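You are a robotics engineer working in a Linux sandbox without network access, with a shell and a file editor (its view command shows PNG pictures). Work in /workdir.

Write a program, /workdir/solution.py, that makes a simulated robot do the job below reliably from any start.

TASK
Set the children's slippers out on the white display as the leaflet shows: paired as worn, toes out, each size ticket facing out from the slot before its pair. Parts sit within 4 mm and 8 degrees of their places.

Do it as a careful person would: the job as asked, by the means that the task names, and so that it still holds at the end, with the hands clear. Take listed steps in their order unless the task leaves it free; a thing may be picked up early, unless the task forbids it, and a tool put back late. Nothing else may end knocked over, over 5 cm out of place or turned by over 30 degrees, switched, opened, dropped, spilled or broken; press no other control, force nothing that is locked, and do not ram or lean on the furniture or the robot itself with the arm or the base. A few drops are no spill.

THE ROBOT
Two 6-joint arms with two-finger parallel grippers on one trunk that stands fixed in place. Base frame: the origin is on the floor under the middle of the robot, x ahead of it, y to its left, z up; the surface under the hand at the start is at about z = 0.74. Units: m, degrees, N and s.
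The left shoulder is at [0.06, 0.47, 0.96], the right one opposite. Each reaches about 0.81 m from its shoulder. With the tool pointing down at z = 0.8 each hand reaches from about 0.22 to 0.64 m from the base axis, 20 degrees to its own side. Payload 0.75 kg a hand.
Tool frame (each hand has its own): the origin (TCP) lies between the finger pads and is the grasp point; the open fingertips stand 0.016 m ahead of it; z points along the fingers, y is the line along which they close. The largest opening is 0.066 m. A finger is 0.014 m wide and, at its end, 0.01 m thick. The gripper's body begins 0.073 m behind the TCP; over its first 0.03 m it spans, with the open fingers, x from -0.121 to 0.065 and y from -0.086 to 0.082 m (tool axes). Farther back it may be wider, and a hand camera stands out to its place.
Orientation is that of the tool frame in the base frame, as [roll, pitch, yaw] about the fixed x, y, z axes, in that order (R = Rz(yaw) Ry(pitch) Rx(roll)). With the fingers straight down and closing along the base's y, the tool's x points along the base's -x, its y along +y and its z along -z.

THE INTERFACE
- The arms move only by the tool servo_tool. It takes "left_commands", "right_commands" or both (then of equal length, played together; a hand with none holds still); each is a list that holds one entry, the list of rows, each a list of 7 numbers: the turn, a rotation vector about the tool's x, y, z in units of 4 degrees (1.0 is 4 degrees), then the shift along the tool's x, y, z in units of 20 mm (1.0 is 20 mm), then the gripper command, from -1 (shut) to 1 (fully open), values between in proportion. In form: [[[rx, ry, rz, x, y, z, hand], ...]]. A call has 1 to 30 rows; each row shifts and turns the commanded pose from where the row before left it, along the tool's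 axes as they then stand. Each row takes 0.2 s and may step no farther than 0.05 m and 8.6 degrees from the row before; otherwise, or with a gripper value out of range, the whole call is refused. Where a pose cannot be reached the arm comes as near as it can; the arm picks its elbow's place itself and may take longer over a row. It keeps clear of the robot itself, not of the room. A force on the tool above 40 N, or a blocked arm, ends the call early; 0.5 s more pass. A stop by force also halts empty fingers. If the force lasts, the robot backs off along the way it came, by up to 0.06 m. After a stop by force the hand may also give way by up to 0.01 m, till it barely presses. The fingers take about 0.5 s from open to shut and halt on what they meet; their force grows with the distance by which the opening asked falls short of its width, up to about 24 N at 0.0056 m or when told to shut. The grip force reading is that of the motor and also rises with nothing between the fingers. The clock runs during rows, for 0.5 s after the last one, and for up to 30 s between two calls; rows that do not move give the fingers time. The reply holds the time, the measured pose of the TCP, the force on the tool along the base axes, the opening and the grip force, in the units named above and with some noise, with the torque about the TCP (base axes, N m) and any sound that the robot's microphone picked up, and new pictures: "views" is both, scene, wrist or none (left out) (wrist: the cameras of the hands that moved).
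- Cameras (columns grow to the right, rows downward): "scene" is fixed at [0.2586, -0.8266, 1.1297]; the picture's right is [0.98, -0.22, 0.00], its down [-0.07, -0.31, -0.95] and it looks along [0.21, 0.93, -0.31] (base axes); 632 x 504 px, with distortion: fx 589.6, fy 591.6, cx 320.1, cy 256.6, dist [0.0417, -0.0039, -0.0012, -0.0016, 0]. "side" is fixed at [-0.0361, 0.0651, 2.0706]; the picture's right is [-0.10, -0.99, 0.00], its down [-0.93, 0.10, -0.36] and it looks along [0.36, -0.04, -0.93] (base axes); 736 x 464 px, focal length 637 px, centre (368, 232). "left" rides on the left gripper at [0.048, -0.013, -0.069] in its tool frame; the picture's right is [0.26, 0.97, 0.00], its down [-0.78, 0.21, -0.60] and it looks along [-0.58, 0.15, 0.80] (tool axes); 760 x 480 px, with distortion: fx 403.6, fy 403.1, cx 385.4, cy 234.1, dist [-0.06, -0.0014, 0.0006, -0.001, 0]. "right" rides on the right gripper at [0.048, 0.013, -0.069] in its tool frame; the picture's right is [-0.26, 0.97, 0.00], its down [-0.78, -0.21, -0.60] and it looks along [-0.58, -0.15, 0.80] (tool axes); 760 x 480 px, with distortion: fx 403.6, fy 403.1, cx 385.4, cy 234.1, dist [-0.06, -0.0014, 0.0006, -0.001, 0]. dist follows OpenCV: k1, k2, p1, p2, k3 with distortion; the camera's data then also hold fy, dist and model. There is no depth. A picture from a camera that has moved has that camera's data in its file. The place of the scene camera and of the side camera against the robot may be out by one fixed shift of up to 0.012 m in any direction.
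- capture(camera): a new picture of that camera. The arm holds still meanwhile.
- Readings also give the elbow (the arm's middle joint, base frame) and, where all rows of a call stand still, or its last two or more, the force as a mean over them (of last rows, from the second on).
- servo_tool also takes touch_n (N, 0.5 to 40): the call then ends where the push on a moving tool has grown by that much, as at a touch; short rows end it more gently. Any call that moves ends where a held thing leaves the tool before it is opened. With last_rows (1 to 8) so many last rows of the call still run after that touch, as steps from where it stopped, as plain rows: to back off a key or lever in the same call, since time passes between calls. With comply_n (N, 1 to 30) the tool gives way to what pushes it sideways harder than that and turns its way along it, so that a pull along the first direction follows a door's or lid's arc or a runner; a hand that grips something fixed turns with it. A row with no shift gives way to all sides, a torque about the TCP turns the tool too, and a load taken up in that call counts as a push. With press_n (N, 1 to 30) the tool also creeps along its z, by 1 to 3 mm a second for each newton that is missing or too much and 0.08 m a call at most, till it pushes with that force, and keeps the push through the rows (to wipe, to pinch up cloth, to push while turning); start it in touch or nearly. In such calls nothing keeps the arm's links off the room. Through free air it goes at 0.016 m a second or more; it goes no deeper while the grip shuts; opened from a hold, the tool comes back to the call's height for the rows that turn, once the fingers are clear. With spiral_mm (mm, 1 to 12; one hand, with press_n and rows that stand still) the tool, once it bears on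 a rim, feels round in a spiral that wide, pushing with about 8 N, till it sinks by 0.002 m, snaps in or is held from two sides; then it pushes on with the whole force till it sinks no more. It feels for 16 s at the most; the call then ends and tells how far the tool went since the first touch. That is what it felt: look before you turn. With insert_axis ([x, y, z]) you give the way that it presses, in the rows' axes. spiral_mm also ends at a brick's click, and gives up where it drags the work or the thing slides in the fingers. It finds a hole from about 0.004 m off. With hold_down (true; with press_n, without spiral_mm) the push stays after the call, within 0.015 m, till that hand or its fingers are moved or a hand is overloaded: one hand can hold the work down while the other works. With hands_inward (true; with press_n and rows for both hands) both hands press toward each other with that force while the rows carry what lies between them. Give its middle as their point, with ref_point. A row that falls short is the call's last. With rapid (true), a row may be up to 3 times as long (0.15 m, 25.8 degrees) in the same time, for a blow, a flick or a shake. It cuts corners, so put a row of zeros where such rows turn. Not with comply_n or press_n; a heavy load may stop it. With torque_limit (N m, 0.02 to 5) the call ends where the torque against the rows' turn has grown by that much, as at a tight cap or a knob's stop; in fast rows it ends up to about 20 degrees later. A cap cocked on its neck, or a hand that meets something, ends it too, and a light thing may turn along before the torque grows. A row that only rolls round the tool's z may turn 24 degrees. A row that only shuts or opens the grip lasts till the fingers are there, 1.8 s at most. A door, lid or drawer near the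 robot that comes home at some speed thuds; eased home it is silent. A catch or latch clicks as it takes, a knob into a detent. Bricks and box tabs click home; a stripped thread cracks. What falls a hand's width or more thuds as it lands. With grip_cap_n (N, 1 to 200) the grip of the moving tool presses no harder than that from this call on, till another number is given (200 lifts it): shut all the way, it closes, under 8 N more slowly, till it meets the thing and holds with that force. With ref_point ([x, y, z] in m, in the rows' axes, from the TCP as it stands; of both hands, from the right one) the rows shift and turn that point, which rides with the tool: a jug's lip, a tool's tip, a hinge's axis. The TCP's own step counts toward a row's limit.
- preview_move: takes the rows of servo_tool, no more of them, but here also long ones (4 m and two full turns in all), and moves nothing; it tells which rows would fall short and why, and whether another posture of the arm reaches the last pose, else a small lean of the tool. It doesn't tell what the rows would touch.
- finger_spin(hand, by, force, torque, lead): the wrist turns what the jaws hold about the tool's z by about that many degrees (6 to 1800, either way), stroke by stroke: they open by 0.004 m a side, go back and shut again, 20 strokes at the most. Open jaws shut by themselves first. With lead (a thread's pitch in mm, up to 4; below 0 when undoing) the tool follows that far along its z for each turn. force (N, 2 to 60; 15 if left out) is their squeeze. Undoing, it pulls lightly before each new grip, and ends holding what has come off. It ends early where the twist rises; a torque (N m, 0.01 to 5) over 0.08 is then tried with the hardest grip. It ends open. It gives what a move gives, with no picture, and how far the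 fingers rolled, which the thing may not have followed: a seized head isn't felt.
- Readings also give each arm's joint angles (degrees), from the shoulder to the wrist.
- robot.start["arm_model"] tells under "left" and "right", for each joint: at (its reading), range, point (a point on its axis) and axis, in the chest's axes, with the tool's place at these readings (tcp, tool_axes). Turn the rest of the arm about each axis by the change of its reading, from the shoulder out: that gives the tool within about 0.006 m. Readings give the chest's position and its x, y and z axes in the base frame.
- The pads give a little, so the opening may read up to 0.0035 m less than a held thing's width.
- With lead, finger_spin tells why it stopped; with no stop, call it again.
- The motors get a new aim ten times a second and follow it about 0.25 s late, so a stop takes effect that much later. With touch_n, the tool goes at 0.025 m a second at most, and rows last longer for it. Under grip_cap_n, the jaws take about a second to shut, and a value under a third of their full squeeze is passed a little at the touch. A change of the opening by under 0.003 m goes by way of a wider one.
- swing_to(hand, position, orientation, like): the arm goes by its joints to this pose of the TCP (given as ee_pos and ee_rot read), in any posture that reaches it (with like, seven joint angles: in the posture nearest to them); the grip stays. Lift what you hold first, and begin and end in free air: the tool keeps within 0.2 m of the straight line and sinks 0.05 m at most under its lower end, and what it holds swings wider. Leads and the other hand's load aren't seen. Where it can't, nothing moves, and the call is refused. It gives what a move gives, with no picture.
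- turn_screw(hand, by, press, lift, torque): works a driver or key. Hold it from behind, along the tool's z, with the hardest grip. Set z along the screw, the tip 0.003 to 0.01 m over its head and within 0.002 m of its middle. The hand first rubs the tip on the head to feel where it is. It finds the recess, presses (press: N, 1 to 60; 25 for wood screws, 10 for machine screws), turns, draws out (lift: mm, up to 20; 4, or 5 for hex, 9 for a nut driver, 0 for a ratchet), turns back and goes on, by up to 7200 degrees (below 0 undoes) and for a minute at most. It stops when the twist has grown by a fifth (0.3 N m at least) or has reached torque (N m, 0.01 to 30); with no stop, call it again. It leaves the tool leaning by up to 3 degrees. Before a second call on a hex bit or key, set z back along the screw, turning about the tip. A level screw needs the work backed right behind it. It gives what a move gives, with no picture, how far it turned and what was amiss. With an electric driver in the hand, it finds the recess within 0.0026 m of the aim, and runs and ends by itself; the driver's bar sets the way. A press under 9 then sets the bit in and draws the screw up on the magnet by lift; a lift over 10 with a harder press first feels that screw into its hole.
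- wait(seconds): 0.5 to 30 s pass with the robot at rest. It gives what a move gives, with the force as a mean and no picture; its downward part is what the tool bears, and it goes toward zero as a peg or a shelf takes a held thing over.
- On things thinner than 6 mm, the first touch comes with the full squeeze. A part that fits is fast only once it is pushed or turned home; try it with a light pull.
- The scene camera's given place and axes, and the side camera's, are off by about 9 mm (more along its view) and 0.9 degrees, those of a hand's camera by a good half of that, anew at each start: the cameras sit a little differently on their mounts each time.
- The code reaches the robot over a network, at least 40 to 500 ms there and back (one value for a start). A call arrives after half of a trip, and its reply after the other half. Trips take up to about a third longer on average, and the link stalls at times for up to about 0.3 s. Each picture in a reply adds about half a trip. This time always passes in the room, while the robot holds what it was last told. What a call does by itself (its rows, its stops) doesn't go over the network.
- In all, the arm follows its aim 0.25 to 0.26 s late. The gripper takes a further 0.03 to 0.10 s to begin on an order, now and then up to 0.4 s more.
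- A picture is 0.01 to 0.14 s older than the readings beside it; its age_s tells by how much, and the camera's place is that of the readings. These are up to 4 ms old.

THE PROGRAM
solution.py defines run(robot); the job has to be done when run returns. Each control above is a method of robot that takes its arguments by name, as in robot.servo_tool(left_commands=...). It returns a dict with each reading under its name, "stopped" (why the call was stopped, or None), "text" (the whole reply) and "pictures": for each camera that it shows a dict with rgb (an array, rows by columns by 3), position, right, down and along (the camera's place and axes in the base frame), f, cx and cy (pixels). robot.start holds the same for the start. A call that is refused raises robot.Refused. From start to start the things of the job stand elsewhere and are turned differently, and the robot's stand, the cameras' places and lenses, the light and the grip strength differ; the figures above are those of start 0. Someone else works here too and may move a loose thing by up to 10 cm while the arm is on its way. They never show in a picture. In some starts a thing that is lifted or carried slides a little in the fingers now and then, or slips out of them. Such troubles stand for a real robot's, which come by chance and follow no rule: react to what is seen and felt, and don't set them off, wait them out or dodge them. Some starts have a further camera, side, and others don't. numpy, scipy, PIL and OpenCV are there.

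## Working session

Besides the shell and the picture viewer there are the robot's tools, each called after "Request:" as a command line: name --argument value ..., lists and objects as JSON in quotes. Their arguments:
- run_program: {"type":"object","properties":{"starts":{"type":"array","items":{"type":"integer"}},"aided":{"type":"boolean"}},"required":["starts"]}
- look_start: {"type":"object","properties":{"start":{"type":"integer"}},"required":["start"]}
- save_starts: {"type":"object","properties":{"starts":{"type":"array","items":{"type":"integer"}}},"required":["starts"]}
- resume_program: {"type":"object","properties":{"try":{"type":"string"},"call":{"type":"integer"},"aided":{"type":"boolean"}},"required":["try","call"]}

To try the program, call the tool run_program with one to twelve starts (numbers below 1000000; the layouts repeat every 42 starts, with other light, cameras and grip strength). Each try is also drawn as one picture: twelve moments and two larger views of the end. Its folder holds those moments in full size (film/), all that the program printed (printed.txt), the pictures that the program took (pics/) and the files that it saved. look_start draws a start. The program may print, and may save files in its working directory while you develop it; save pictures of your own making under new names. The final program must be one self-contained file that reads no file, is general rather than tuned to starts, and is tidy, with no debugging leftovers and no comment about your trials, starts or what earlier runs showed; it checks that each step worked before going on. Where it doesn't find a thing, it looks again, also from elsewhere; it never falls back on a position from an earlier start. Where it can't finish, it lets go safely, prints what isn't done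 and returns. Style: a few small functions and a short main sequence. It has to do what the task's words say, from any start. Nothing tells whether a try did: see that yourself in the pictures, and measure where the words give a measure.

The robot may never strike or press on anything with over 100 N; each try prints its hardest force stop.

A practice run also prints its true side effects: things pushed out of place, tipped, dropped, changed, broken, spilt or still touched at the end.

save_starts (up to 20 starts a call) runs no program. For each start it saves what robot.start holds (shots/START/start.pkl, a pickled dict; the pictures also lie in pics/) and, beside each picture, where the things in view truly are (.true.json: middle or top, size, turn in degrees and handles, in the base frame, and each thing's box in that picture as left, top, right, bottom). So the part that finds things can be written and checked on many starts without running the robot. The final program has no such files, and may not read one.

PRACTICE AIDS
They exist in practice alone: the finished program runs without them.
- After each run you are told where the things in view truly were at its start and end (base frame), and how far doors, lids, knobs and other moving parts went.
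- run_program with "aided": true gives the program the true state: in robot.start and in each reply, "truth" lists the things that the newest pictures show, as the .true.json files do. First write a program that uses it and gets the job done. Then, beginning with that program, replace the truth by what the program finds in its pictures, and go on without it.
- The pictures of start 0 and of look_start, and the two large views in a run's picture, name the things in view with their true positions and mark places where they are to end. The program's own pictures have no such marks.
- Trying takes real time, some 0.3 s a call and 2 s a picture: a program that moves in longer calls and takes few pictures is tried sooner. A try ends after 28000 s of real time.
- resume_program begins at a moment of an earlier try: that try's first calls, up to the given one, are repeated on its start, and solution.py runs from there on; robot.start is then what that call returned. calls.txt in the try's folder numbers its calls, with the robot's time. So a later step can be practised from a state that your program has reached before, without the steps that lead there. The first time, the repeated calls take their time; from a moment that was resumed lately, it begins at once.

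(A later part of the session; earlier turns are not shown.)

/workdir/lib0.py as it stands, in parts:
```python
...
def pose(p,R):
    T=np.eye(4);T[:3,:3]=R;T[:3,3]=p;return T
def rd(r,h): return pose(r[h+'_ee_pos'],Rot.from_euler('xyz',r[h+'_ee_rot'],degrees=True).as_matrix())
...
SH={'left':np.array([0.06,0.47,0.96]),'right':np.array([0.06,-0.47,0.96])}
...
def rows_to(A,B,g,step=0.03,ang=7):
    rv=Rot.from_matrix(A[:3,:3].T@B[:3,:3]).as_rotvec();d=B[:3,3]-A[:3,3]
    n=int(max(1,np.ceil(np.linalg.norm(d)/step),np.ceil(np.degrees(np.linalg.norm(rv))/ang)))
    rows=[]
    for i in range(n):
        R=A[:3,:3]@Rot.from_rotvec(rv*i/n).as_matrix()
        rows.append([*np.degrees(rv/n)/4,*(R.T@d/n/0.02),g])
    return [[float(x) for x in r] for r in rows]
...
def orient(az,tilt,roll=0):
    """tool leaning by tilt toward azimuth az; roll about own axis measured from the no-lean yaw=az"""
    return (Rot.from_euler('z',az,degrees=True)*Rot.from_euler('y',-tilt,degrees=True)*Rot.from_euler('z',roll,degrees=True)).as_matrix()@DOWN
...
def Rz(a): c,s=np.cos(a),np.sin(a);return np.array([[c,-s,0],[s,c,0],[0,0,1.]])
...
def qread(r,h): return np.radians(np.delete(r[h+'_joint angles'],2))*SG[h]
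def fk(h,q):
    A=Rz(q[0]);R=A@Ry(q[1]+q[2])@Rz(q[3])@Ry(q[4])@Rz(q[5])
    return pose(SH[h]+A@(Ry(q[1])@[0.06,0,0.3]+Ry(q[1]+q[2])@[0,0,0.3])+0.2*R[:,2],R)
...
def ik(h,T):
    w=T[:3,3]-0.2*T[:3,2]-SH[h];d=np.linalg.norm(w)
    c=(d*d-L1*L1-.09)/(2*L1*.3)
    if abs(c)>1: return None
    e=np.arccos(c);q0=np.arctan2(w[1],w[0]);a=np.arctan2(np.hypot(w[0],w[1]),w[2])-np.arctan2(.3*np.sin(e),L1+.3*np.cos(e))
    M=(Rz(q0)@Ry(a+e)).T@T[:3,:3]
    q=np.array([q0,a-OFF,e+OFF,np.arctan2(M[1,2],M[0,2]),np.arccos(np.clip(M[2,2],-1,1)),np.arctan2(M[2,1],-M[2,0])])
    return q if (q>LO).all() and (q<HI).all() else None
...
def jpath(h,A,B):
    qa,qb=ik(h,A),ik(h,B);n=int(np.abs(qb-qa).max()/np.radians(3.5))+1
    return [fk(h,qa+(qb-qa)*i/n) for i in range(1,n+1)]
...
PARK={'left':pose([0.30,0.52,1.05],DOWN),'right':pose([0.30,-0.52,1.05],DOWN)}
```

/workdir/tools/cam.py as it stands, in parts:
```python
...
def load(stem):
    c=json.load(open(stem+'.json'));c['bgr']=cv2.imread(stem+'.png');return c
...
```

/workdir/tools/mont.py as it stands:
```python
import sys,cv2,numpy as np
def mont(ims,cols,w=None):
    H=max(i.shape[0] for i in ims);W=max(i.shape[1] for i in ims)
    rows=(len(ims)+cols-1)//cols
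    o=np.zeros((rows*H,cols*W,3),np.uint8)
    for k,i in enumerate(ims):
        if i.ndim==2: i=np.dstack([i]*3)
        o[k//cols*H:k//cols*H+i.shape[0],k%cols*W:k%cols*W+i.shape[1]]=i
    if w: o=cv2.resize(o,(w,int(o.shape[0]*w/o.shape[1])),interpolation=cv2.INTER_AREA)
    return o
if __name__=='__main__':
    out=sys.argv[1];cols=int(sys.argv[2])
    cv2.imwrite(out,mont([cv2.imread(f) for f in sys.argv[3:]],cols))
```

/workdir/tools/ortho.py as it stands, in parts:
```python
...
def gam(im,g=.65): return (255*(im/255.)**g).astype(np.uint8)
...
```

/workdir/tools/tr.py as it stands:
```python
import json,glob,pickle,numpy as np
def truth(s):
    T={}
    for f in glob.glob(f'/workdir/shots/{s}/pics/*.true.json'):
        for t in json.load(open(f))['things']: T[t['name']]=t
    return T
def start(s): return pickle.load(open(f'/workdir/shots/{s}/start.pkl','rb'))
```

```bash
cd /workdir && cat > lib1.py <<'E'
inv=np.linalg.inv
T007=np.array([[0.99993,-0.01169,-0.00075,-0.0025],[0.01169,0.99993,0.00158,-0.00347],[0.00073,-0.00159,1.0,-0.00082],[0,0,0,1.]])
OFFS={'left':np.radians([.79,-.14,.42,-.63,1.94,-1.03]),'right':np.radians([.85,.18,-.4,-.81,-.16,2.33])}
def exp(x): return pose(x[:3],Rot.from_rotvec(x[3:6]).as_matrix())
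def dlog(A,B): return np.r_[B[:3,3]-A[:3,3],Rot.from_matrix(B[:3,:3]@A[:3,:3].T).as_rotvec()]
def shift(T,d): T=T.copy();T[:3,3]+=d;return T
def fmt(e): return np.round(np.r_[e[:3]*1e3,np.degrees(e[3:])],1).tolist()
def Rx(a): c,s=np.cos(a),np.sin(a);return np.array([[1,0,0],[0,c,-s],[0,s,c]])
LOG=[];TRUTH={}
class Arm:
    def __init__(s,robot,h):
        s.robot=robot;s.h=h;s.r=robot.start;s.aim=rd(s.r,h);s.g=1.;s.off=OFFS[h];s.note(s.r)
    def note(s,r):
        for t in (r.get('truth') or []): TRUTH[t['name']]=t
    def q(s): return qread(s.r,s.h)
    def tool(s): q=s.q();return fk(s.h,q+s.off)@inv(fk(s.h,q))@rd(s.r,s.h)
    def toread(s,T):
        q=ik(s.h,T)
        if q is None: raise RuntimeError('unreachable %s'%T[:3,3])
        return fk(s.h,q-s.off)
    def send(s,poses,still=0,tag='',step=.03,**k):
        P=[s.aim]+poses;rows=sum((rows_to(a,b,s.g,step,8) for a,b in zip(P,P[1:])),[])+[[0,0,0,0,0,0,s.g]]*still
        for i in range(0,len(rows),30):
            s.r=s.robot.servo_tool(**{s.h+'_commands':[rows[i:i+30]]},**k)
            if s.r['stopped']: print('STOP',tag,s.r['stopped']);s.aim=rd(s.r,s.h);return False
        s.aim=P[-1];return True
    def swing(s,T):
        return s.send(jpath(s.h,s.aim,s.toread(T)))
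    def line(s,T,keep=True,**k):
        B=s.toread(T)
        if keep: e=dlog(rd(s.r,s.h),s.aim);B=pose(B[:3,3]+e[:3]*[1,1,0],Rot.from_rotvec(e[3:]).as_matrix()@B[:3,:3])
        return s.send([B],**k)
    def settle(s,T,tol=(1,1,1.5),rtol=.7,n=12):
        for i in range(n):
            e=dlog(s.tool(),T)
            if (np.abs(e[:3])*1e3<tol).all() and np.degrees(np.abs(e[3:])).max()<rtol: break
            s.send([pose(s.aim[:3,3]+e[:3],Rot.from_rotvec(e[3:]*.8).as_matrix()@s.aim[:3,:3])])
        return i,fmt(dlog(T,s.tool()))
    def grip(s,w,still=3,**k):
        s.g=float(np.clip(w/.033-1,-1,1));s.send([],still,**k);return s.r[s.h+'_grip_width'],s.r[s.h+'_grasp_force']
    def shot(s,tag='',cam=None):
        r=s.robot.capture(camera=cam or s.h);s.note(r);LOG.append(dict(s.r,pictures=r['pictures'],tag=tag,truth=r.get('truth'),tool=s.tool(),hand=s.h))
    def force(s): return s.r[s.h+'_ft_force']
def slip(kind,foot):
    t=next(t for n,t in TRUTH.items() if kind in n and foot+'-foot' in n and 'small' in n)
    return T007@pose([*t['centre'][:2],t['foot_top_z'][0]],Rz(np.radians(t['yaw']-90)))
def tell(*w):
    for n,t in TRUTH.items():
        if all(x in n for x in w): print('   ',n,t['centre'],t['yaw'],'tilt',t['tilt'],t['foot_top_z'])
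def hold(x,z,pitch=0,lean=0,y=0,skew=0):
    """tool in the slipper's frame, camera on the toe side"""
    return pose([x,y,z],Rx(np.radians(lean))@Rz(np.radians(skew))@orient(180,pitch))
def save(): pickle.dump(LOG,open('log.pkl','wb'))
E
cat lib0.py lib1.py > solution.py && cat >> solution.py <<'E'
def run(robot):
    A={h:Arm(robot,h) for h in SH}
    for h in SH: A[h].swing(PARK[h])
    try:
      for h,kind,foot in (('left','pink','right'),('left','purple','left'),('right','black','right'),('right','grey','left')):
        a=A[h];a.shot(cam='side');S=slip(kind,foot);tell(kind,foot)
        a.swing(shift(S@hold(0,.03),[0,0,.08]))
        for x,z in ((0,.046),(0,.036),(0,.026),(-.02,.036),(-.02,.026),(-.04,.036),(.015,.04),(.015,.03)):
            if kind=='grey' and z<.03: continue
            T=S@hold(x,z);a.line(shift(T,[0,0,.01]));a.settle(shift(T,[0,0,.01]),(1.5,1.5,3));a.line(T);st=a.settle(T,n=6);f=a.force()
            w=a.grip(0,grip_cap_n=8);print(kind,x,z,st,f,'width',w,a.force(),fmt(dlog(T,a.tool())))
            if (x,z)==(0,.036): a.shot('grip')
            a.grip(.066)
        a.line(shift(T,[0,0,.08]));a.shot(cam='side');tell(kind,foot)
    finally: save()
E
```

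```text
(no output)
```

Request:
run_program --starts '[0]' --aided true

```text
start 0: the program crashed; ended at 10 s after 3 calls; force stops 0; side effects: none; picture: runs/012_start0/film.png
truly, at the start (base frame, m): small right-foot pink mule middle [0.387, 0.242, 0.765], turned -95.0 degrees; small left-foot pink mule middle [0.388, -0.049, 0.765], turned 96.0 degrees; pink size ticket middle [0.597, -0.337, 0.767], turned -90.0 degrees; small right-foot purple rabbit slipper middle [0.388, -0.242, 0.768], turned 85.0 degrees; small left-foot purple rabbit slipper middle [0.387, 0.049, 0.768], turned -86.0 degrees; purple size ticket middle [0.525, -0.338, 0.767], turned -90.0 degrees; small right-foot black cat slipper middle [0.388, -0.146, 0.769], turned -93.0 degrees; small left-foot black cat slipper middle [0.387, 0.339, 0.77], turned 94.0 degrees; black size ticket middle [0.633, -0.337, 0.767], turned -90.0 degrees; small right-foot grey bear slipper middle [0.387, 0.146, 0.773], turned 88.0 degrees; small left-foot grey bear slipper middle [0.388, -0.339, 0.773], turned -88.0 degrees; grey size ticket middle [0.561, -0.338, 0.767], turned -90.0 degrees; long carton tray middle [0.387, 0.0, 0.753], turned -90.0 degrees; ticket holder middle [0.579, -0.338, 0.75], turned -90.0 degrees
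truly, at the end (base frame, m): small right-foot pink mule middle [0.387, 0.242, 0.765], turned -95.0 degrees; small left-foot pink mule middle [0.388, -0.049, 0.765], turned 96.0 degrees; pink size ticket middle [0.597, -0.337, 0.767], turned -90.0 degrees; small right-foot purple rabbit slipper middle [0.388, -0.242, 0.768], turned 85.0 degrees; small left-foot purple rabbit slipper middle [0.387, 0.049, 0.768], turned -86.0 degrees; purple size ticket middle [0.525, -0.338, 0.767], turned -90.0 degrees; small right-foot black cat slipper middle [0.388, -0.146, 0.769], turned -93.0 degrees; small left-foot black cat slipper middle [0.387, 0.339, 0.77], turned 94.0 degrees; black size ticket middle [0.633, -0.337, 0.767], turned -90.0 degrees; small right-foot grey bear slipper middle [0.387, 0.146, 0.773], turned 88.0 degrees; small left-foot grey bear slipper middle [0.388, -0.339, 0.773], turned -88.0 degrees; grey size ticket middle [0.561, -0.338, 0.767], turned -90.0 degrees; red-dot baby slipper middle [0.36, 0.475, 0.756], turned -87.0 degrees; yellow scent wick middle [0.41, -0.55, 0.762], turned 90.0 degrees; pink gift box right inner wall middle [0.403, 0.559, 0.741], turned to 0.0 degrees (shut 90.0, open 0.0); green scent jar middle [0.4, -0.64, 0.77], turned -91.0 degrees
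truly, parts that move: pink gift box right inner wall turns from 90 (shut) to 0 (open) degrees: 0 at the start, 0 to 0 on the way, 0 at the end; pink gift box right front ear turns from 90 (shut) to 0 (open) degrees: -0 at the start, -0 to -0 on the way, -0 at the end
    small right-foot pink mule [0.387, 0.242, 0.765] -95.0 tilt 0 [0.744, 0.785]
Traceback (most recent call last):
  File "solution.py", line 163, in run
    a=A[h];a.shot(cam='side');S=slip(kind,foot);tell(kind,foot)
                                                ~~~~^^^^^^^^^^^
  File "solution.py", line 153, in tell
    if all(x in n for x in w): print('   ',n,t['centre'],t['yaw'],'tilt',t['tilt'],t['foot_top_z'])
                                                         ~^^^^^^^
KeyError: 'yaw'
```

```bash
cd /workdir; cat runs/012*/printed.txt
```

```text
    small right-foot pink mule [0.387, 0.242, 0.765] -95.0 tilt 0 [0.744, 0.785]
Traceback (most recent call last):
  File "solution.py", line 163, in run
    a=A[h];a.shot(cam='side');S=slip(kind,foot);tell(kind,foot)
                                                ~~~~^^^^^^^^^^^
  File "solution.py", line 153, in tell
    if all(x in n for x in w): print('   ',n,t['centre'],t['yaw'],'tilt',t['tilt'],t['foot_top_z'])
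                                                         ~^^^^^^^
KeyError: 'yaw'
```

```bash
cd /workdir && sed -i "s/if all(x in n for x in w): print/if all(x in n for x in w) and ('small' in n or 'size ticket' in n): print/" lib1.py solution.py
```

```text
(no output)
```

Request:
run_program --starts '[0]' --aided true

```text
start 0: the program ran to its end; ended at 368 s after 280 calls; force stops 1, the hardest at 40 N; side effects: kids grey l is still touched; picture: runs/013_start0/film.png
truly, at the start (base frame, m): small right-foot pink mule middle [0.387, 0.242, 0.765], turned -95.0 degrees; small left-foot pink mule middle [0.388, -0.049, 0.765], turned 96.0 degrees; pink size ticket middle [0.597, -0.337, 0.767], turned -90.0 degrees; small right-foot purple rabbit slipper middle [0.388, -0.242, 0.768], turned 85.0 degrees; small left-foot purple rabbit slipper middle [0.387, 0.049, 0.768], turned -86.0 degrees; purple size ticket middle [0.525, -0.338, 0.767], turned -90.0 degrees; small right-foot black cat slipper middle [0.388, -0.146, 0.769], turned -93.0 degrees; small left-foot black cat slipper middle [0.387, 0.339, 0.77], turned 94.0 degrees; black size ticket middle [0.633, -0.337, 0.767], turned -90.0 degrees; small right-foot grey bear slipper middle [0.387, 0.146, 0.773], turned 88.0 degrees; small left-foot grey bear slipper middle [0.388, -0.339, 0.773], turned -88.0 degrees; grey size ticket middle [0.561, -0.338, 0.767], turned -90.0 degrees; long carton tray middle [0.387, 0.0, 0.753], turned -90.0 degrees; ticket holder middle [0.579, -0.338, 0.75], turned -90.0 degrees
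truly, at the end (base frame, m): small right-foot pink mule middle [0.385, 0.242, 0.765], turned -97.0 degrees; small left-foot pink mule middle [0.39, -0.049, 0.765], turned 96.0 degrees; pink size ticket middle [0.597, -0.337, 0.767], turned -90.0 degrees; small right-foot purple rabbit slipper middle [0.392, -0.242, 0.768], turned 85.0 degrees; small left-foot purple rabbit slipper middle [0.39, 0.05, 0.768], turned -86.0 degrees; purple size ticket middle [0.525, -0.338, 0.767], turned -90.0 degrees; small right-foot black cat slipper middle [0.371, -0.344, 0.887], turned -86.0 degrees; small left-foot black cat slipper middle [0.388, 0.339, 0.77], turned 94.0 degrees; black size ticket middle [0.633, -0.337, 0.767], turned -90.0 degrees; small right-foot grey bear slipper middle [0.389, 0.146, 0.773], turned 88.0 degrees; small left-foot grey bear slipper middle [0.376, -0.345, 0.838], turned -87.0 degrees; grey size ticket middle [0.561, -0.338, 0.767], turned -90.0 degrees; long carton tray middle [0.39, 0.0, 0.753], turned -90.0 degrees; ticket holder middle [0.579, -0.338, 0.75], turned -90.0 degrees; purple scent wick middle [0.495, -0.55, 0.762], turned 90.0 degrees; green scent jar middle [0.4, -0.64, 0.77], turned -91.0 degrees
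truly, parts that move: pink gift box right inner wall turns from 90 (shut) to 0 (open) degrees: 0 at the start, 0 to 0 on the way, 0 at the end; pink gift box right front ear turns from 90 (shut) to 0 (open) degrees: -0 at the start, -0 to -0 on the way, -0 at the end
pper [0.388, -0.146, 0.769] -93.0 tilt 0 [0.744, 0.795]
black 0 0.046 (5, [0.5, -0.7, -2.2, -0.1, 0.0, -0.2]) [4.7, 4.6, -4.5] width (0.0585, 6.7) [3.1, 4.4, 1.0] [-1.2, -1.0, -1.6, -0.4, 0.4, -0.2]
black 0 0.036 (5, [0.7, 1.5, 0.1, 0.1, -0.1, 0.1]) [1.0, 1.8, 1.1] width (0.0604, 6.5) [2.3, 1.7, 0.5] [0.8, 1.2, -0.0, 0.1, -0.1, 0.1]
black 0 0.026 (1, [-0.6, 0.0, 0.2, 0.3, -0.2, -0.0]) [1.5, 0.5, 2.3] width (0.0626, 6.3) [-3.1, -3.0, 2.7] [-1.7, -0.4, -0.6, -0.2, -0.2, -0.2]
black -0.02 0.036 (3, [-0.1, -0.8, 0.5, -0.1, 0.2, -0.2]) [-5.8, -6.2, 1.6] width (0.0561, 6.9) [0.0, -0.1, 2.8] [0.3, 0.6, 0.5, -0.3, -0.1, 0.1]
black -0.02 0.026 (1, [0.3, 0.8, -0.4, 0.6, -0.3, -0.2]) [0.6, 1.7, 3.0] width (0.0592, 7.0) [-2.2, -0.1, 3.9] [-1.1, -0.5, -2.7, 0.3, 0.1, -0.1]
black -0.04 0.036 (5, [-0.5, 0.5, -1.4, -0.3, 0.2, 0.1]) [-2.2, -1.7, -0.5] width (0.0528, 6.1) [-2.9, -2.8, -0.6] [0.2, 1.5, -1.0, -0.2, -0.1, 0.0]
black 0.015 0.04 (5, [-0.3, 0.9, -0.1, -0.1, 0.1, -0.0]) [-2.2, -2.5, -1.2] width (0.061, 6.8) [0.2, -0.4, -0.2] [0.3, 0.8, 0.3, -0.1, 0.1, -0.0]
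black 0.015 0.03 (1, [-0.0, -0.1, 0.7, 0.0, -0.2, -0.0]) [-2.7, -2.8, 2.7] width (0.0638, 7.1) [-2.6, -3.0, 3.5] [0.3, 0.1, 0.3, 0.1, -0.2, 0.1]
    small right-foot black cat slipper [0.382, -0.151, 0.838] -91.0 tilt 2 [0.81, 0.866]
    small left-foot grey bear slipper [0.388, -0.339, 0.773] -88.0 tilt 0 [0.744, 0.802]
grey 0 0.046 (2, [-0.7, -0.3, -0.9, 0.0, -0.2, 0.1]) [0.9, 1.1, -0.4] width (0.0651, 6.8) [1.3, 0.6, 1.4] [-1.9, -0.6, -0.9, -0.1, 0.0, 0.2]
grey 0 0.036 (2, [-0.0, -0.9, -0.7, -0.1, -0.2, -0.3]) [0.8, 1.7, 1.9] width (0.0656, 6.3) [-2.6, -0.8, 3.0] [-1.2, -1.2, -0.6, -0.2, 0.1, -0.3]
grey -0.02 0.036 (5, [1.2, 0.6, 0.4, 0.2, -0.4, 0.3]) [7.0, 0.9, 5.1] width (0.065, 6.5) [5.8, 1.9, 6.9] [0.9, 0.7, 0.3, 0.2, -0.3, 0.3]
grey -0.04 0.036 (5, [-2.5, -0.6, -1.1, -0.3, 0.7, -0.5]) [-6.1, -3.6, 6.1] width (0.0654, 6.9) [-3.5, -2.4, 5.9] [-2.3, -0.3, -1.1, -0.2, 0.7, -0.5]
grey 0.015 0.04 (2, [0.8, -0.1, -0.6, 0.2, -0.3, -0.1]) [1.4, 0.2, 4.2] width (0.0655, 6.9) [1.8, 0.9, 3.6] [0.7, -0.2, -0.7, 0.2, -0.3, -0.0]
STOP  stopped in row 1 (right hand): the force on the tool passed its limit at 40 N (the readings are from after the stop); the commanded pose is now the measured one
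grey 0.015 0.03 (5, [5.5, 2.3, 4.9, 0.5, -1.6, 0.0]) [1.4, 1.0, 18.2] width (0.0661, 7.2) [0.1, 1.1, 21.3] [5.4, 2.2, 4.8, 0.5, -1.5, 0.0]
    small left-foot grey bear slipper [0.376, -0.345, 0.838] -87.0 tilt 4 [0.802, 0.874]
```

```bash
cd /workdir && head -22 runs/013*/printed.txt; ls -l --time-style=full-iso runs/013*/pics/*.png runs/013*/ | awk '{print $7,$9}'; grep -n "capture" runs/013*/calls.txt
```

```text
    small right-foot pink mule [0.387, 0.242, 0.765] -95.0 tilt 0 [0.744, 0.785]
pink 0 0.046 (1, [-0.1, -0.7, 0.0, 0.1, -0.1, -0.1]) [1.7, -0.9, 2.5] width (0.0465, 7.5) [0.9, -1.7, 6.2] [-0.9, -0.7, -1.0, 0.3, -0.1, 0.2]
pink 0 0.036 (3, [-0.5, -0.1, -1.4, -0.1, 0.0, -0.1]) [3.6, -1.9, -1.1] width (0.0528, 6.4) [-1.0, 1.6, 0.2] [-2.5, 1.3, -1.7, 0.5, 0.5, -0.5]
pink 0 0.026 (3, [-0.1, -0.7, -0.4, -0.2, -0.2, 0.0]) [1.3, -0.7, 2.3] width (0.0552, 6.2) [-2.1, 2.1, 1.9] [-2.7, 0.5, -1.1, 0.3, 0.5, 0.0]
pink -0.02 0.036 (5, [0.7, -1.3, 0.9, -0.1, -0.3, 0.1]) [0.3, -0.7, 1.1] width (0.0468, 6.1) [0.0, -0.3, 0.4] [0.9, -1.0, 0.6, -0.1, -0.3, 0.2]
pink -0.02 0.026 (1, [0.0, -0.5, 0.9, -0.0, -0.2, 0.2]) [0.6, -0.8, 2.9] width (0.0504, 6.2) [0.7, -0.7, 3.0] [0.3, 0.1, -0.3, -0.1, -0.3, -0.2]
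pink -0.04 0.036 (1, [-0.3, -0.1, 0.0, -0.3, -0.4, -0.0]) [1.2, -1.0, 2.5] width (0.0007, 0.0) [-0.3, 0.4, 1.8] [-0.9, 2.5, -2.8, 0.1, -0.1, -0.1]
pink 0.015 0.04 (5, [-0.5, 0.6, 0.7, 0.2, 0.4, 0.2]) [-3.4, 3.5, 1.3] width (0.0495, 7.5) [-1.2, 2.1, 1.7] [0.5, -0.5, 1.3, 0.1, 0.2, 0.2]
pink 0.015 0.03 (1, [-0.8, -0.4, 0.3, -0.4, -0.4, -0.1]) [1.7, -0.2, 3.0] width (0.0554, 6.0) [-1.6, 1.1, 4.1] [-2.0, 0.7, -1.3, 0.1, -0.3, -0.1]
    small right-foot pink mule [0.384, 0.242, 0.765] -97.0 tilt 0 [0.744, 0.785]
    small left-foot purple rabbit slipper [0.387, 0.049, 0.768] -86.0 tilt 0 [0.744, 0.791]
purple 0 0.046 (1, [0.5, -0.9, 0.0, -0.2, -0.2, 0.1]) [0.2, -0.3, 2.3] width (0.0535, 5.8) [-0.5, -0.3, 3.4] [-1.0, -0.6, -2.2, 0.0, 0.2, -0.1]
purple 0 0.036 (5, [0.3, -0.2, -1.2, -0.1, 0.0, 0.1]) [-2.3, 1.7, 0.7] width (0.0578, 6.6) [-4.6, 6.2, 0.0] [-0.0, -0.2, -0.9, 0.0, 0.1, 0.1]
purple 0 0.026 (4, [-0.6, -0.4, -0.6, 0.1, 0.0, 0.0]) [-6.0, 7.1, 1.2] width (0.0601, 6.7) [-1.5, 1.6, 1.9] [-0.4, -1.0, -0.2, 0.0, 0.0, -0.2]
purple -0.02 0.036 (1, [0.1, -0.5, -0.6, -0.1, -0.0, -0.0]) [-4.0, 5.4, 2.0] width (0.0539, 7.3) [-6.0, 7.5, 0.4] [0.4, -1.4, -2.0, -0.1, -0.2, 0.1]
purple -0.02 0.026 (2, [0.9, 0.4, -1.2, -0.0, 0.1, 0.1]) [-2.2, 2.9, 1.8] width (0.0551, 6.4) [0.2, -0.2, 3.8] [0.8, 0.7, -1.3, 0.1, 0.1, 0.1]
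purple -0.04 0.036 (5, [-0.4, -1.0, -0.6, -0.0, 0.2, -0.1]) [5.1, -6.0, -1.7] width (0.0514, 6.4) [3.0, -2.6, 0.0] [-0.9, -0.3, -2.3, 0.1, 0.2, -0.1]
purple 0.015 0.04 (3, [0.5, -0.1, -1.2, 0.0, 0.2, 0.1]) [-5.8, 7.9, 0.9] width (0.0579, 6.4) [-2.4, 1.6, 1.8] [-0.0, -0.7, -1.4, 0.2, 0.1, 0.3]
purple 0.015 0.03 (3, [-0.4, 0.6, 0.2, 0.2, -0.1, -0.1]) [-6.4, 8.1, 1.8] width (0.0604, 7.2) [-0.4, 0.3, 1.7] [0.6, -0.7, 0.7, 0.2, 0.0, -0.2]
    small left-foot purple rabbit slipper [0.388, 0.05, 0.768] -87.0 tilt 0 [0.744, 0.791]
    small right-foot black cat slipper [0.388, -0.146, 0.769] -93.0 tilt 0 [0.744, 0.795]
black 0 0.046 (5, [0.5, -0.7, -2.2, -0.1, 0.0, -0.2]) [4.7, 4.6, -4.5] width (0.0585, 6.7) [3.1, 4.4, 1.0] [-1.2, -1.0, -1.6, -0.4, 0.4, -0.2]
00:00:00.000000000 runs/013_start0/pics/000_left.png
00:00:00.000000000 runs/013_start0/pics/000_right.png
00:00:00.000000000 runs/013_start0/pics/000_scene.png
00:00:00.000000000 runs/013_start0/pics/000_side.png
00:00:00.000000000 runs/013_start0/pics/004_side.png
00:00:00.000000000 runs/013_start0/pics/024_left.png
00:00:00.000000000 runs/013_start0/pics/087_side.png
00:00:00.000000000 runs/013_start0/pics/088_side.png
00:00:00.000000000 runs/013_start0/pics/112_left.png
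00:00:00.000000000 runs/013_start0/pics/167_side.png
00:00:00.000000000 runs/013_start0/pics/168_side.png
00:00:00.000000000 runs/013_start0/pics/195_right.png
00:00:00.000000000 runs/013_start0/pics/250_side.png
00:00:00.000000000 runs/013_start0/pics/251_side.png
00:00:00.000000000 runs/013_start0/pics/269_right.png
00:00:00.000000000 runs/013_start0/pics/319_side.png
 
 
 
00:00:00.000000000 calls.txt
10:03:46.593190358 film
00:00:00.000000000 film.png
10:03:20.325189452 log.pkl
10:03:20.240285642 pics
10:03:20.293189451 printed.txt
09:58:16.498265533 solution.py
3:3 9.8 s capture
19:19 33.2 s capture
70:70 103.7 s capture
71:71 104.2 s capture
91:91 130.5 s capture
139:139 192.1 s capture
140:140 192.8 s capture
165:165 225.8 s capture
215:215 289.2 s capture
216:216 289.8 s capture
233:233 311.1 s capture
280:280 368.0 s capture
```

```bash
cd /workdir && python - <<'E'
import sys,pickle,cv2;sys.path.insert(0,'tools')
from mont import mont
from ortho import gam
L=pickle.load(open('runs/013_start0/log.pkl','rb'))
cv2.imwrite('v/a.png',gam(mont([p['rgb'][...,::-1] for r in L if r['tag']=='grip' for p in r['pictures'].values()],2)))
E
```

```text
(no output)
```

View /workdir/v/a.png

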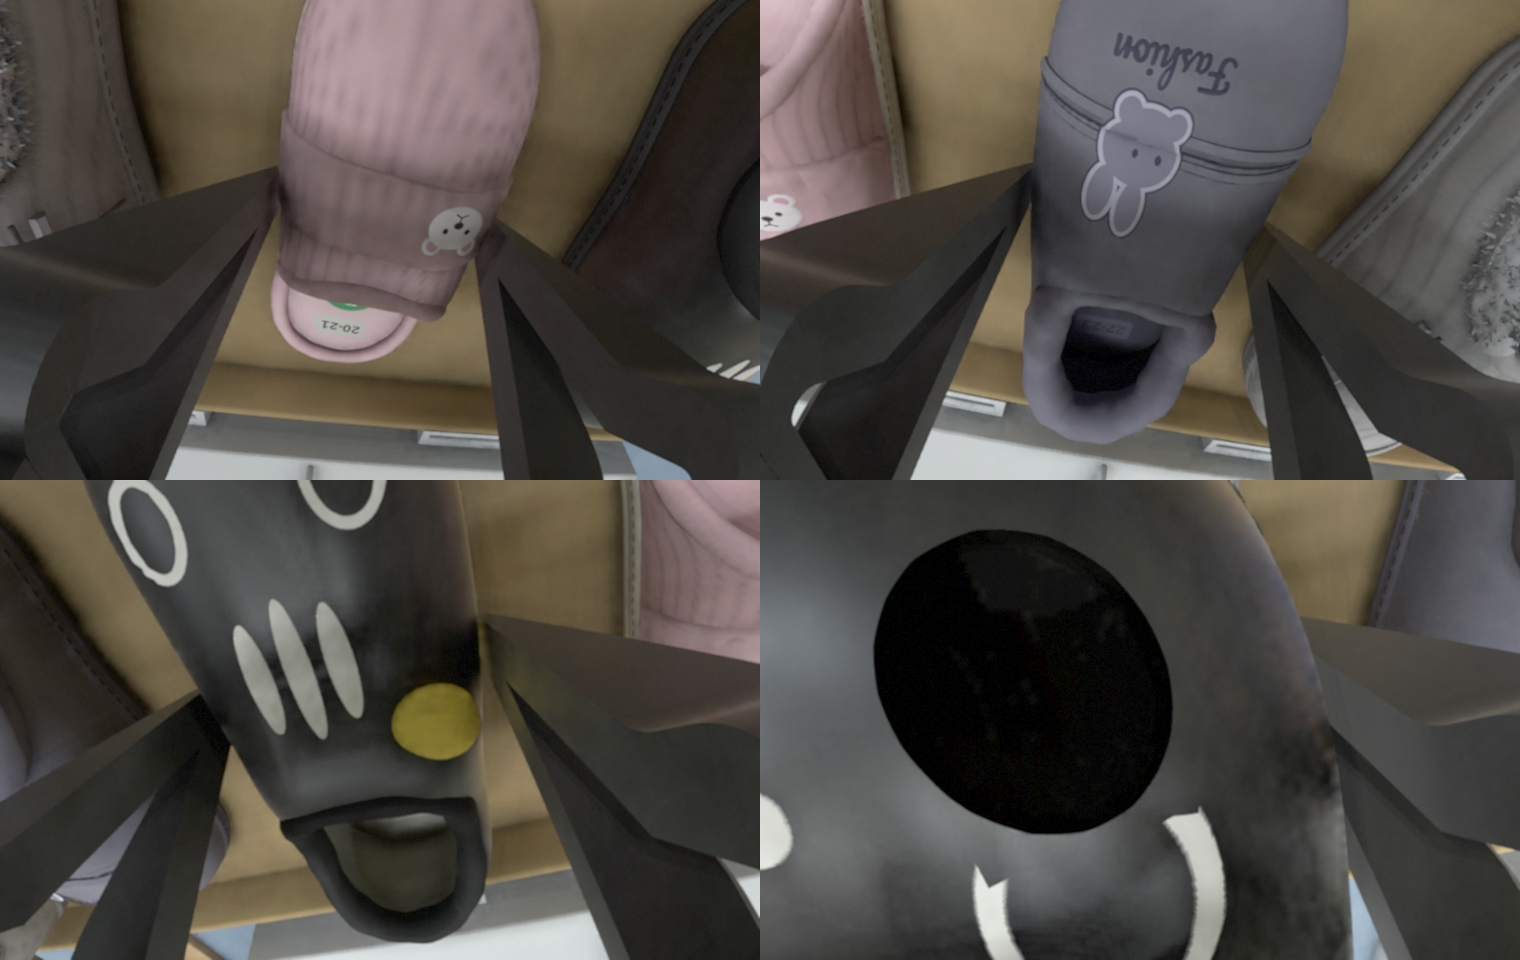

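```bash
cd /workdir
cat lib0.py lib1.py > solution.py && cat >> solution.py <<'E'
def run(robot):
    A={h:Arm(robot,h) for h in SH}
    for h in SH: A[h].swing(PARK[h])
    try:
      for h,kind,foot in (('right','grey','left'),('right','black','right')):
        a=A[h];a.shot(cam='side');S=slip(kind,foot);tell(kind,foot)
        a.swing(shift(S@hold(-.04,.03),[0,0,.07]));a.settle(shift(S@hold(-.04,.03),[0,0,.06]),(1.5,1.5,5),n=3)
        if kind=='grey':
          for x,z in ((-.045,.046),(-.045,.034),(-.03,.046),(-.03,.036),(-.015,.052),(-.015,.044),(0,.056)):
            T=S@hold(x,z);a.line(T);st=a.settle(T,(1.5,1.5,2),n=3);f=a.force()
            w=a.grip(0,grip_cap_n=8);print(kind,x,z,st,f,'width',w)
            a.grip(.066,2)
          a.line(shift(S@hold(-.04,.03),[0,0,.06]))
        a.grip(0);T=S@hold(-.04,.08);a.line(T);a.settle(T,(1,1,3),n=4);a.shot(cam='side');tell(kind,foot);S=slip(kind,foot)
        for z in (.07,.06,.05,.04,.034):
            T=S@hold(-.04,z);a.line(T);print('inside',z,a.settle(T,(1.5,1.5,2),n=2),a.force())
        for w in (.01,.016,.022,.028,.034): print('expand',w,a.grip(w,2),a.force())
        a.shot('expand');a.line(shift(T,[0,0,.03]));a.shot(cam='side');tell(kind,foot);a.line(T);a.settle(T,(1.5,1.5,2),n=2);a.grip(0)
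        a.line(S@hold(-.04,.085));a.grip(.03);a.shot(cam='side');tell(kind,foot);S=slip(kind,foot)
        T=S@hold(-.035,.04,y=.021);a.line(shift(T,[0,0,.04]));a.settle(shift(T,[0,0,.035]),(1,1,3),n=4);a.line(T);print('pinch',a.settle(T,(1.5,1.5,2),n=3),a.force())
        print(a.grip(0,grip_cap_n=12));a.shot('pinch');a.line(shift(T,[0,0,.035]));a.shot(cam='side');tell(kind,foot);a.shot('pinch')
        a.line(T);a.settle(T,(1.5,1.5,2),n=3);a.grip(.03);a.line(shift(T,[0,0,.06]));a.shot(cam='side');tell(kind,foot);a.grip(.066)
    finally: save()
E
```

```text
(no output)
```

Request:
run_program --starts '[0]' --aided true

```text
start 0: the program ran to its end; ended at 231 s after 144 calls; force stops 0; side effects: none; picture: runs/014_start0/film.png
truly, at the start (base frame, m): small right-foot pink mule middle [0.387, 0.242, 0.765], turned -95.0 degrees; small left-foot pink mule middle [0.388, -0.049, 0.765], turned 96.0 degrees; pink size ticket middle [0.597, -0.337, 0.767], turned -90.0 degrees; small right-foot purple rabbit slipper middle [0.388, -0.242, 0.768], turned 85.0 degrees; small left-foot purple rabbit slipper middle [0.387, 0.049, 0.768], turned -86.0 degrees; purple size ticket middle [0.525, -0.338, 0.767], turned -90.0 degrees; small right-foot black cat slipper middle [0.388, -0.146, 0.769], turned -93.0 degrees; small left-foot black cat slipper middle [0.387, 0.339, 0.77], turned 94.0 degrees; black size ticket middle [0.633, -0.337, 0.767], turned -90.0 degrees; small right-foot grey bear slipper middle [0.387, 0.146, 0.773], turned 88.0 degrees; small left-foot grey bear slipper middle [0.388, -0.339, 0.773], turned -88.0 degrees; grey size ticket middle [0.561, -0.338, 0.767], turned -90.0 degrees; long carton tray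 middle [0.387, 0.0, 0.753], turned -90.0 degrees; ticket holder middle [0.579, -0.338, 0.75], turned -90.0 degrees
truly, at the end (base frame, m): small right-foot pink mule middle [0.386, 0.243, 0.765], turned -95.0 degrees; small left-foot pink mule middle [0.385, -0.048, 0.765], turned 96.0 degrees; pink size ticket middle [0.597, -0.337, 0.767], turned -90.0 degrees; small right-foot purple rabbit slipper middle [0.383, -0.242, 0.768], turned 85.0 degrees; small left-foot purple rabbit slipper middle [0.385, 0.049, 0.768], turned -86.0 degrees; purple size ticket middle [0.525, -0.338, 0.767], turned -90.0 degrees; small right-foot black cat slipper middle [0.377, -0.152, 0.769], turned -92.0 degrees; small left-foot black cat slipper middle [0.387, 0.34, 0.77], turned 94.0 degrees; black size ticket middle [0.633, -0.337, 0.767], turned -90.0 degrees; small right-foot grey bear slipper middle [0.386, 0.146, 0.773], turned 88.0 degrees; small left-foot grey bear slipper middle [0.382, -0.334, 0.773], turned -91.0 degrees; grey size ticket middle [0.561, -0.338, 0.767], turned -90.0 degrees; long carton tray middle [0.385, 0.001, 0.753], turned -90.0 degrees; ticket holder middle [0.579, -0.338, 0.75], turned -90.0 degrees; red-dot baby slipper middle [0.36, 0.475, 0.756], turned -87.0 degrees; pink gift box right inner wall middle [0.403, 0.559, 0.741], turned to 0.0 degrees (shut 90.0, open 0.0)
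truly, parts that move: pink gift box right inner wall turns from 90 (shut) to 0 (open) degrees: 0 at the start, 0 to 0 on the way, 0 at the end; pink gift box right front ear turns from 90 (shut) to 0 (open) degrees: -0 at the start, -0 to -0 on the way, -0 at the end
0, -0.3]) [4.8, 1.3, -3.8] width (0.057, 7.0)
grey -0.015 0.044 (2, [-0.3, 0.0, 0.3, -0.0, -0.1, -0.0]) [1.2, -0.4, 0.5] width (0.0588, 6.8)
grey 0 0.056 (2, [-0.6, 0.7, 0.7, 0.3, -0.2, 0.5]) [-0.7, -0.3, -0.3] width (0.0528, 6.7)
    small left-foot grey bear slipper [0.385, -0.338, 0.773] -87.0 tilt 0 [0.744, 0.802]
inside 0.07 (1, [-2.0, 1.2, -0.8, -0.0, 0.5, -0.0]) [-5.4, -2.3, 1.7]
inside 0.06 (1, [-0.9, -1.2, -2.4, 0.1, 0.0, -0.1]) [1.5, 1.6, 1.3]
inside 0.05 (1, [0.1, -0.6, -0.8, 0.1, 0.0, -0.1]) [-2.6, -1.0, 1.4]
inside 0.04 (0, [0.5, -0.5, 1.7, 0.1, 0.0, -0.1]) [-2.0, -0.9, 3.0]
inside 0.034 (1, [2.8, 1.7, 5.8, 0.3, -0.7, 0.2]) [-11.0, -5.9, 32.4]
expand 0.01 (0.007, 0.0) [0.1, 0.3, 1.0]
expand 0.016 (0.0086, 0.1) [2.4, 0.1, 0.0]
expand 0.022 (0.0096, 0.0) [-1.1, -1.3, 0.5]
expand 0.028 (0.0096, 0.1) [-0.9, -1.1, 0.8]
expand 0.034 (0.0096, 0.0) [0.0, -0.3, 0.0]
    small left-foot grey bear slipper [0.373, -0.341, 0.792] -88.0 tilt 3 [0.757, 0.827]
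    small left-foot grey bear slipper [0.38, -0.339, 0.773] -88.0 tilt 0 [0.744, 0.802]
pinch (1, [-0.7, 0.4, 0.0, 0.3, -0.4, 0.2]) [-0.6, -0.5, 2.2]
(0.0158, 11.0)
    small left-foot grey bear slipper [0.377, -0.337, 0.802] -92.0 tilt 5 [0.768, 0.837]
    small left-foot grey bear slipper [0.382, -0.334, 0.773] -91.0 tilt 0 [0.744, 0.802]
    small right-foot black cat slipper [0.384, -0.145, 0.769] -93.0 tilt 0 [0.744, 0.795]
    small right-foot black cat slipper [0.384, -0.145, 0.769] -93.0 tilt 0 [0.744, 0.795]
inside 0.07 (1, [-0.6, 0.7, 1.1, 0.4, -0.2, 0.1]) [2.1, 1.0, 2.4]
inside 0.06 (1, [0.8, 0.0, 0.0, -0.2, -0.0, -0.0]) [-5.7, -5.0, 1.5]
inside 0.05 (1, [0.3, 0.4, 1.1, 0.2, -0.2, -0.1]) [-1.5, -1.2, 3.2]
inside 0.04 (1, [-0.1, -0.4, -0.9, -0.1, 0.1, 0.2]) [0.2, -0.5, 2.4]
inside 0.034 (1, [-0.7, -0.8, 1.0, -0.2, 0.2, -0.3]) [-4.1, -2.9, 2.6]
expand 0.01 (0.0086, 0.1) [-1.3, -0.6, -0.2]
expand 0.016 (0.0108, 0.0) [-0.5, -0.9, -1.3]
expand 0.022 (0.0129, 0.1) [-0.5, -0.9, 0.1]
expand 0.028 (0.0129, 0.0) [-0.5, -0.3, -1.0]
expand 0.034 (0.0131, 0.0) [2.3, 1.7, 0.4]
    small right-foot black cat slipper [0.382, -0.147, 0.787] -93.0 tilt 1 [0.76, 0.813]
    small right-foot black cat slipper [0.381, -0.153, 0.769] -93.0 tilt 0 [0.744, 0.795]
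pinch (1, [0.9, 0.1, -1.1, 0.3, -0.5, 0.3]) [-0.1, -0.7, 2.3]
(0.0071, 16.5)
    small right-foot black cat slipper [0.374, -0.158, 0.801] -92.0 tilt 12 [0.766, 0.836]
    small right-foot black cat slipper [0.377, -0.152, 0.769] -92.0 tilt 0 [0.744, 0.795]
```

```bash
cd /workdir; head -9 runs/014*/printed.txt;  python - <<'E'
import sys,pickle,cv2;sys.path.insert(0,'tools')
from mont import mont
from ortho import gam
L=pickle.load(open('runs/014_start0/log.pkl','rb'))
cv2.imwrite('v/a.png',gam(mont([p['rgb'][...,::-1] for r in L if r['tag'] for p in r['pictures'].values()],3,1500)))
E
```

```text
    small left-foot grey bear slipper [0.388, -0.339, 0.773] -88.0 tilt 0 [0.744, 0.802]
grey -0.045 0.046 (1, [0.2, 0.7, 0.6, -0.0, -0.2, -0.1]) [0.8, 1.1, 2.6] width (0.056, 6.6)
grey -0.045 0.034 (1, [0.0, -0.3, -0.2, -0.2, 0.0, -0.4]) [-1.4, -1.3, 1.4] width (0.0568, 6.6)
grey -0.03 0.046 (1, [-1.2, -0.0, -1.0, -0.1, 0.4, 0.3]) [4.8, 0.9, -4.7] width (0.0573, 6.8)
grey -0.03 0.036 (2, [0.0, -1.1, -1.4, -0.0, 0.0, 0.3]) [-2.0, 1.2, 1.7] width (0.0583, 6.7)
grey -0.015 0.052 (2, [-0.9, 0.5, -0.6, 0.2, 0.0, -0.3]) [4.8, 1.3, -3.8] width (0.057, 7.0)
grey -0.015 0.044 (2, [-0.3, 0.0, 0.3, -0.0, -0.1, -0.0]) [1.2, -0.4, 0.5] width (0.0588, 6.8)
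grey 0 0.056 (2, [-0.6, 0.7, 0.7, 0.3, -0.2, 0.5]) [-0.7, -0.3, -0.3] width (0.0528, 6.7)
    small left-foot grey bear slipper [0.385, -0.338, 0.773] -87.0 tilt 0 [0.744, 0.802]
```

View /workdir/v/a.png

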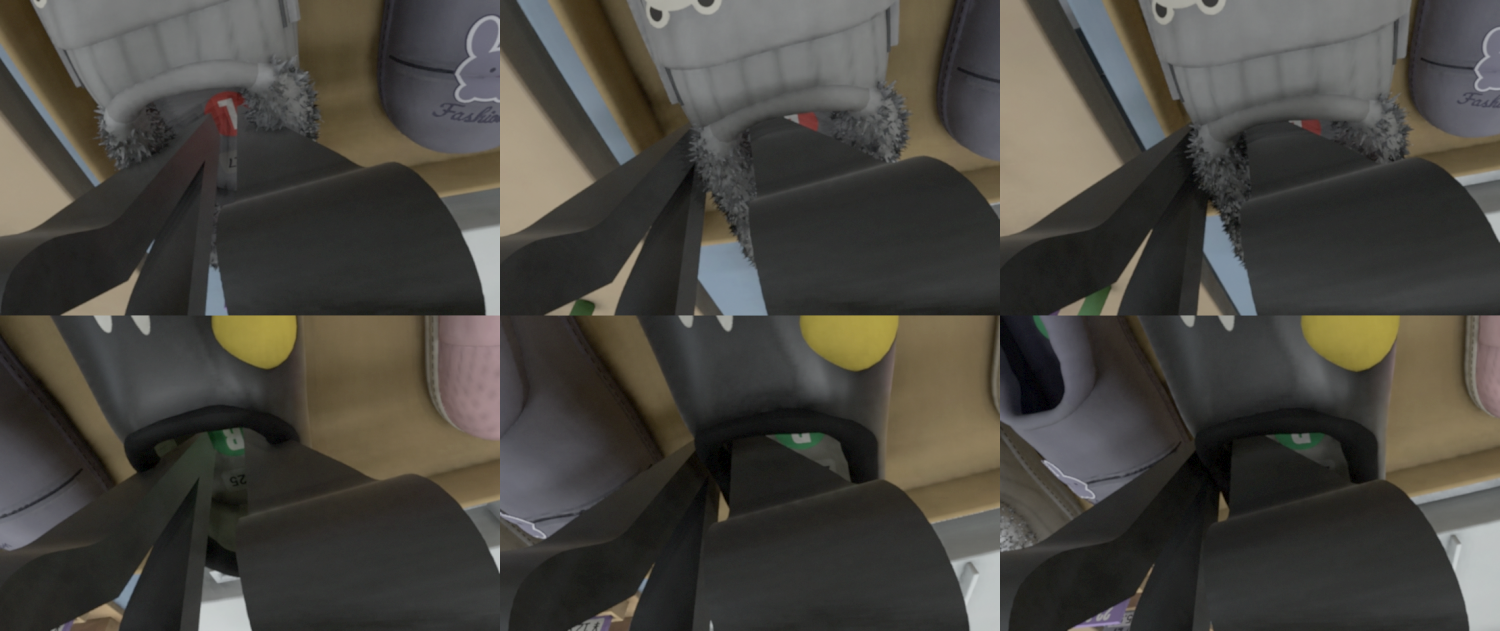

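```bash
cd /workdir
cat tools/hull.py tools/mvs.py; python - <<'E'
import pickle
for f in('hull','mvs'):
    d=pickle.load(open(f'/workdir/{f}.pkl','rb'));print(type(d),[(k,getattr(v,'shape',None) or [getattr(x,'shape',x) for x in v]) for k,v in d.items()])
E
```

```text
from ortho import *
from kin import pose,Rz
from tr import truth
KINDS=['pink','purple','black','grey']
def frames(s=0):
    F={}
    for n,t in truth(s).items():
        if 'foot' in n:
            w=n.split();c=t['centre'];F[w[2],w[1][0].upper()]=pose([c[0],c[1],.744],Rz(np.radians(t['yaw']-90)))
    return F
def bgmask(v):
    g=cv2.GaussianBlur(v['rgb'].astype(np.float32),(0,0),.6)+2;r,gr,b=g[...,0],g[...,1],g[...,2]
    return (((r-b>.45*r)&(gr>.62*r)&(gr<.9*r)&(r>16)&(r<125))|((b-r>.3*b)&(gr>1.18*r)&(b>40))).astype(np.float32)
if __name__=='__main__':
    V,X=loadcal('true_007.pkl');F=frames();H={}
    for v in V: v['bg']=bgmask(v)
    g=np.stack(np.meshgrid(np.arange(-92,93),np.arange(-40,41),np.arange(0,66),indexing='ij'),-1)*1e-3
    for k,T in F.items():
        P=g.reshape(-1,3)@T[:3,:3].T+T[:3,3];cnt=np.zeros(len(P))
        for v in V:
            D=T[:3,3]-v['Tb'][:3,3]
            if np.linalg.norm(D)>.33 or D@v['Tb'][:3,2]<.6*np.linalg.norm(D): continue
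            a=np.nonzero(cnt<3)[0];val,m,d,_=sample(v,P[a],v['bg'])
            top=P[a]-d*((P[a][:,2]-.768)/d[:,2])[:,None];free=(P[a][:,2]>.768)|((abs(top[:,0]-.3875)<.092)&(abs(top[:,1])<.394))
            cnt[a]+=(val>.5)*m*free
        H[k]=(cnt<2).reshape(g.shape[:3])
    pickle.dump(H,open('hull.pkl','wb'))
from hull import *
V,X=loadcal('true_007.pkl');F=frames();out={}
for v in V:
    g=np.log(cv2.cvtColor(v['rgb'],cv2.COLOR_RGB2GRAY).astype(np.float32)+10);v['g']=cv2.GaussianBlur(g,(0,0),.7)
xy=np.stack(np.meshgrid(np.arange(-92,92.1,.5),np.arange(-40,40.1,.5),indexing='ij'),-1)*1e-3
B=lambda a,s:cv2.GaussianBlur(a,(0,0),s)
for k,T in F.items():
    W=[]
    for v in V:
        D=T[:3,3]+[0,0,.03]-v['Tb'][:3,3];d=np.linalg.norm(D)
        if d<.30 and D@v['Tb'][:3,2]>.68*d and -D[2]/d>.55: W.append((v,D/d))
    pairs=[(i,j) for i in range(len(W)) for j in range(i) if np.cos(.6)<W[i][1]@W[j][1]<np.cos(.12)]
    S=[];C=[]
    for z in np.arange(0,64)*1e-3:
        P=np.dstack([xy,np.full(xy.shape[:2],z)])@T[:3,:3].T+T[:3,3];I=[]
        for v,_ in W:
            val,m,_,_=sample(v,P,v['g']);a=val-B(val,4);I.append((a/np.sqrt(B(a*a,4)+.012**2)*m,m))
        n=sum(I[i][1]&I[j][1] for i,j in pairs);S.append(B((sum(I[i][0]*I[j][0] for i,j in pairs)/(n+3)).astype(np.float32),3))
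    S=np.array(S);z=S.argmax(0);P=np.dstack([xy,z*1e-3])@T[:3,:3].T+T[:3,3]
    out[k]=(S.astype(np.float16),composite([w[0] for w in W],P,p=10));print(k,len(W),len(pairs))
pickle.dump(out,open('mvs.pkl','wb'))
<class 'dict'> [(('pink', 'R'), (185, 81, 66)), (('pink', 'L'), (185, 81, 66)), (('purple', 'R'), (185, 81, 66)), (('purple', 'L'), (185, 81, 66)), (('black', 'R'), (185, 81, 66)), (('black', 'L'), (185, 81, 66)), (('grey', 'R'), (185, 81, 66)), (('grey', 'L'), (185, 81, 66))]
<class 'dict'> [(('pink', 'R'), [(64, 369, 161), (369, 161, 3)]), (('pink', 'L'), [(64, 369, 161), (369, 161, 3)]), (('purple', 'R'), [(64, 369, 161), (369, 161, 3)]), (('purple', 'L'), [(64, 369, 161), (369, 161, 3)]), (('black', 'R'), [(64, 369, 161), (369, 161, 3)]), (('black', 'L'), [(64, 369, 161), (369, 161, 3)]), (('grey', 'R'), [(64, 369, 161), (369, 161, 3)]), (('grey', 'L'), [(64, 369, 161), (369, 161, 3)])]
```

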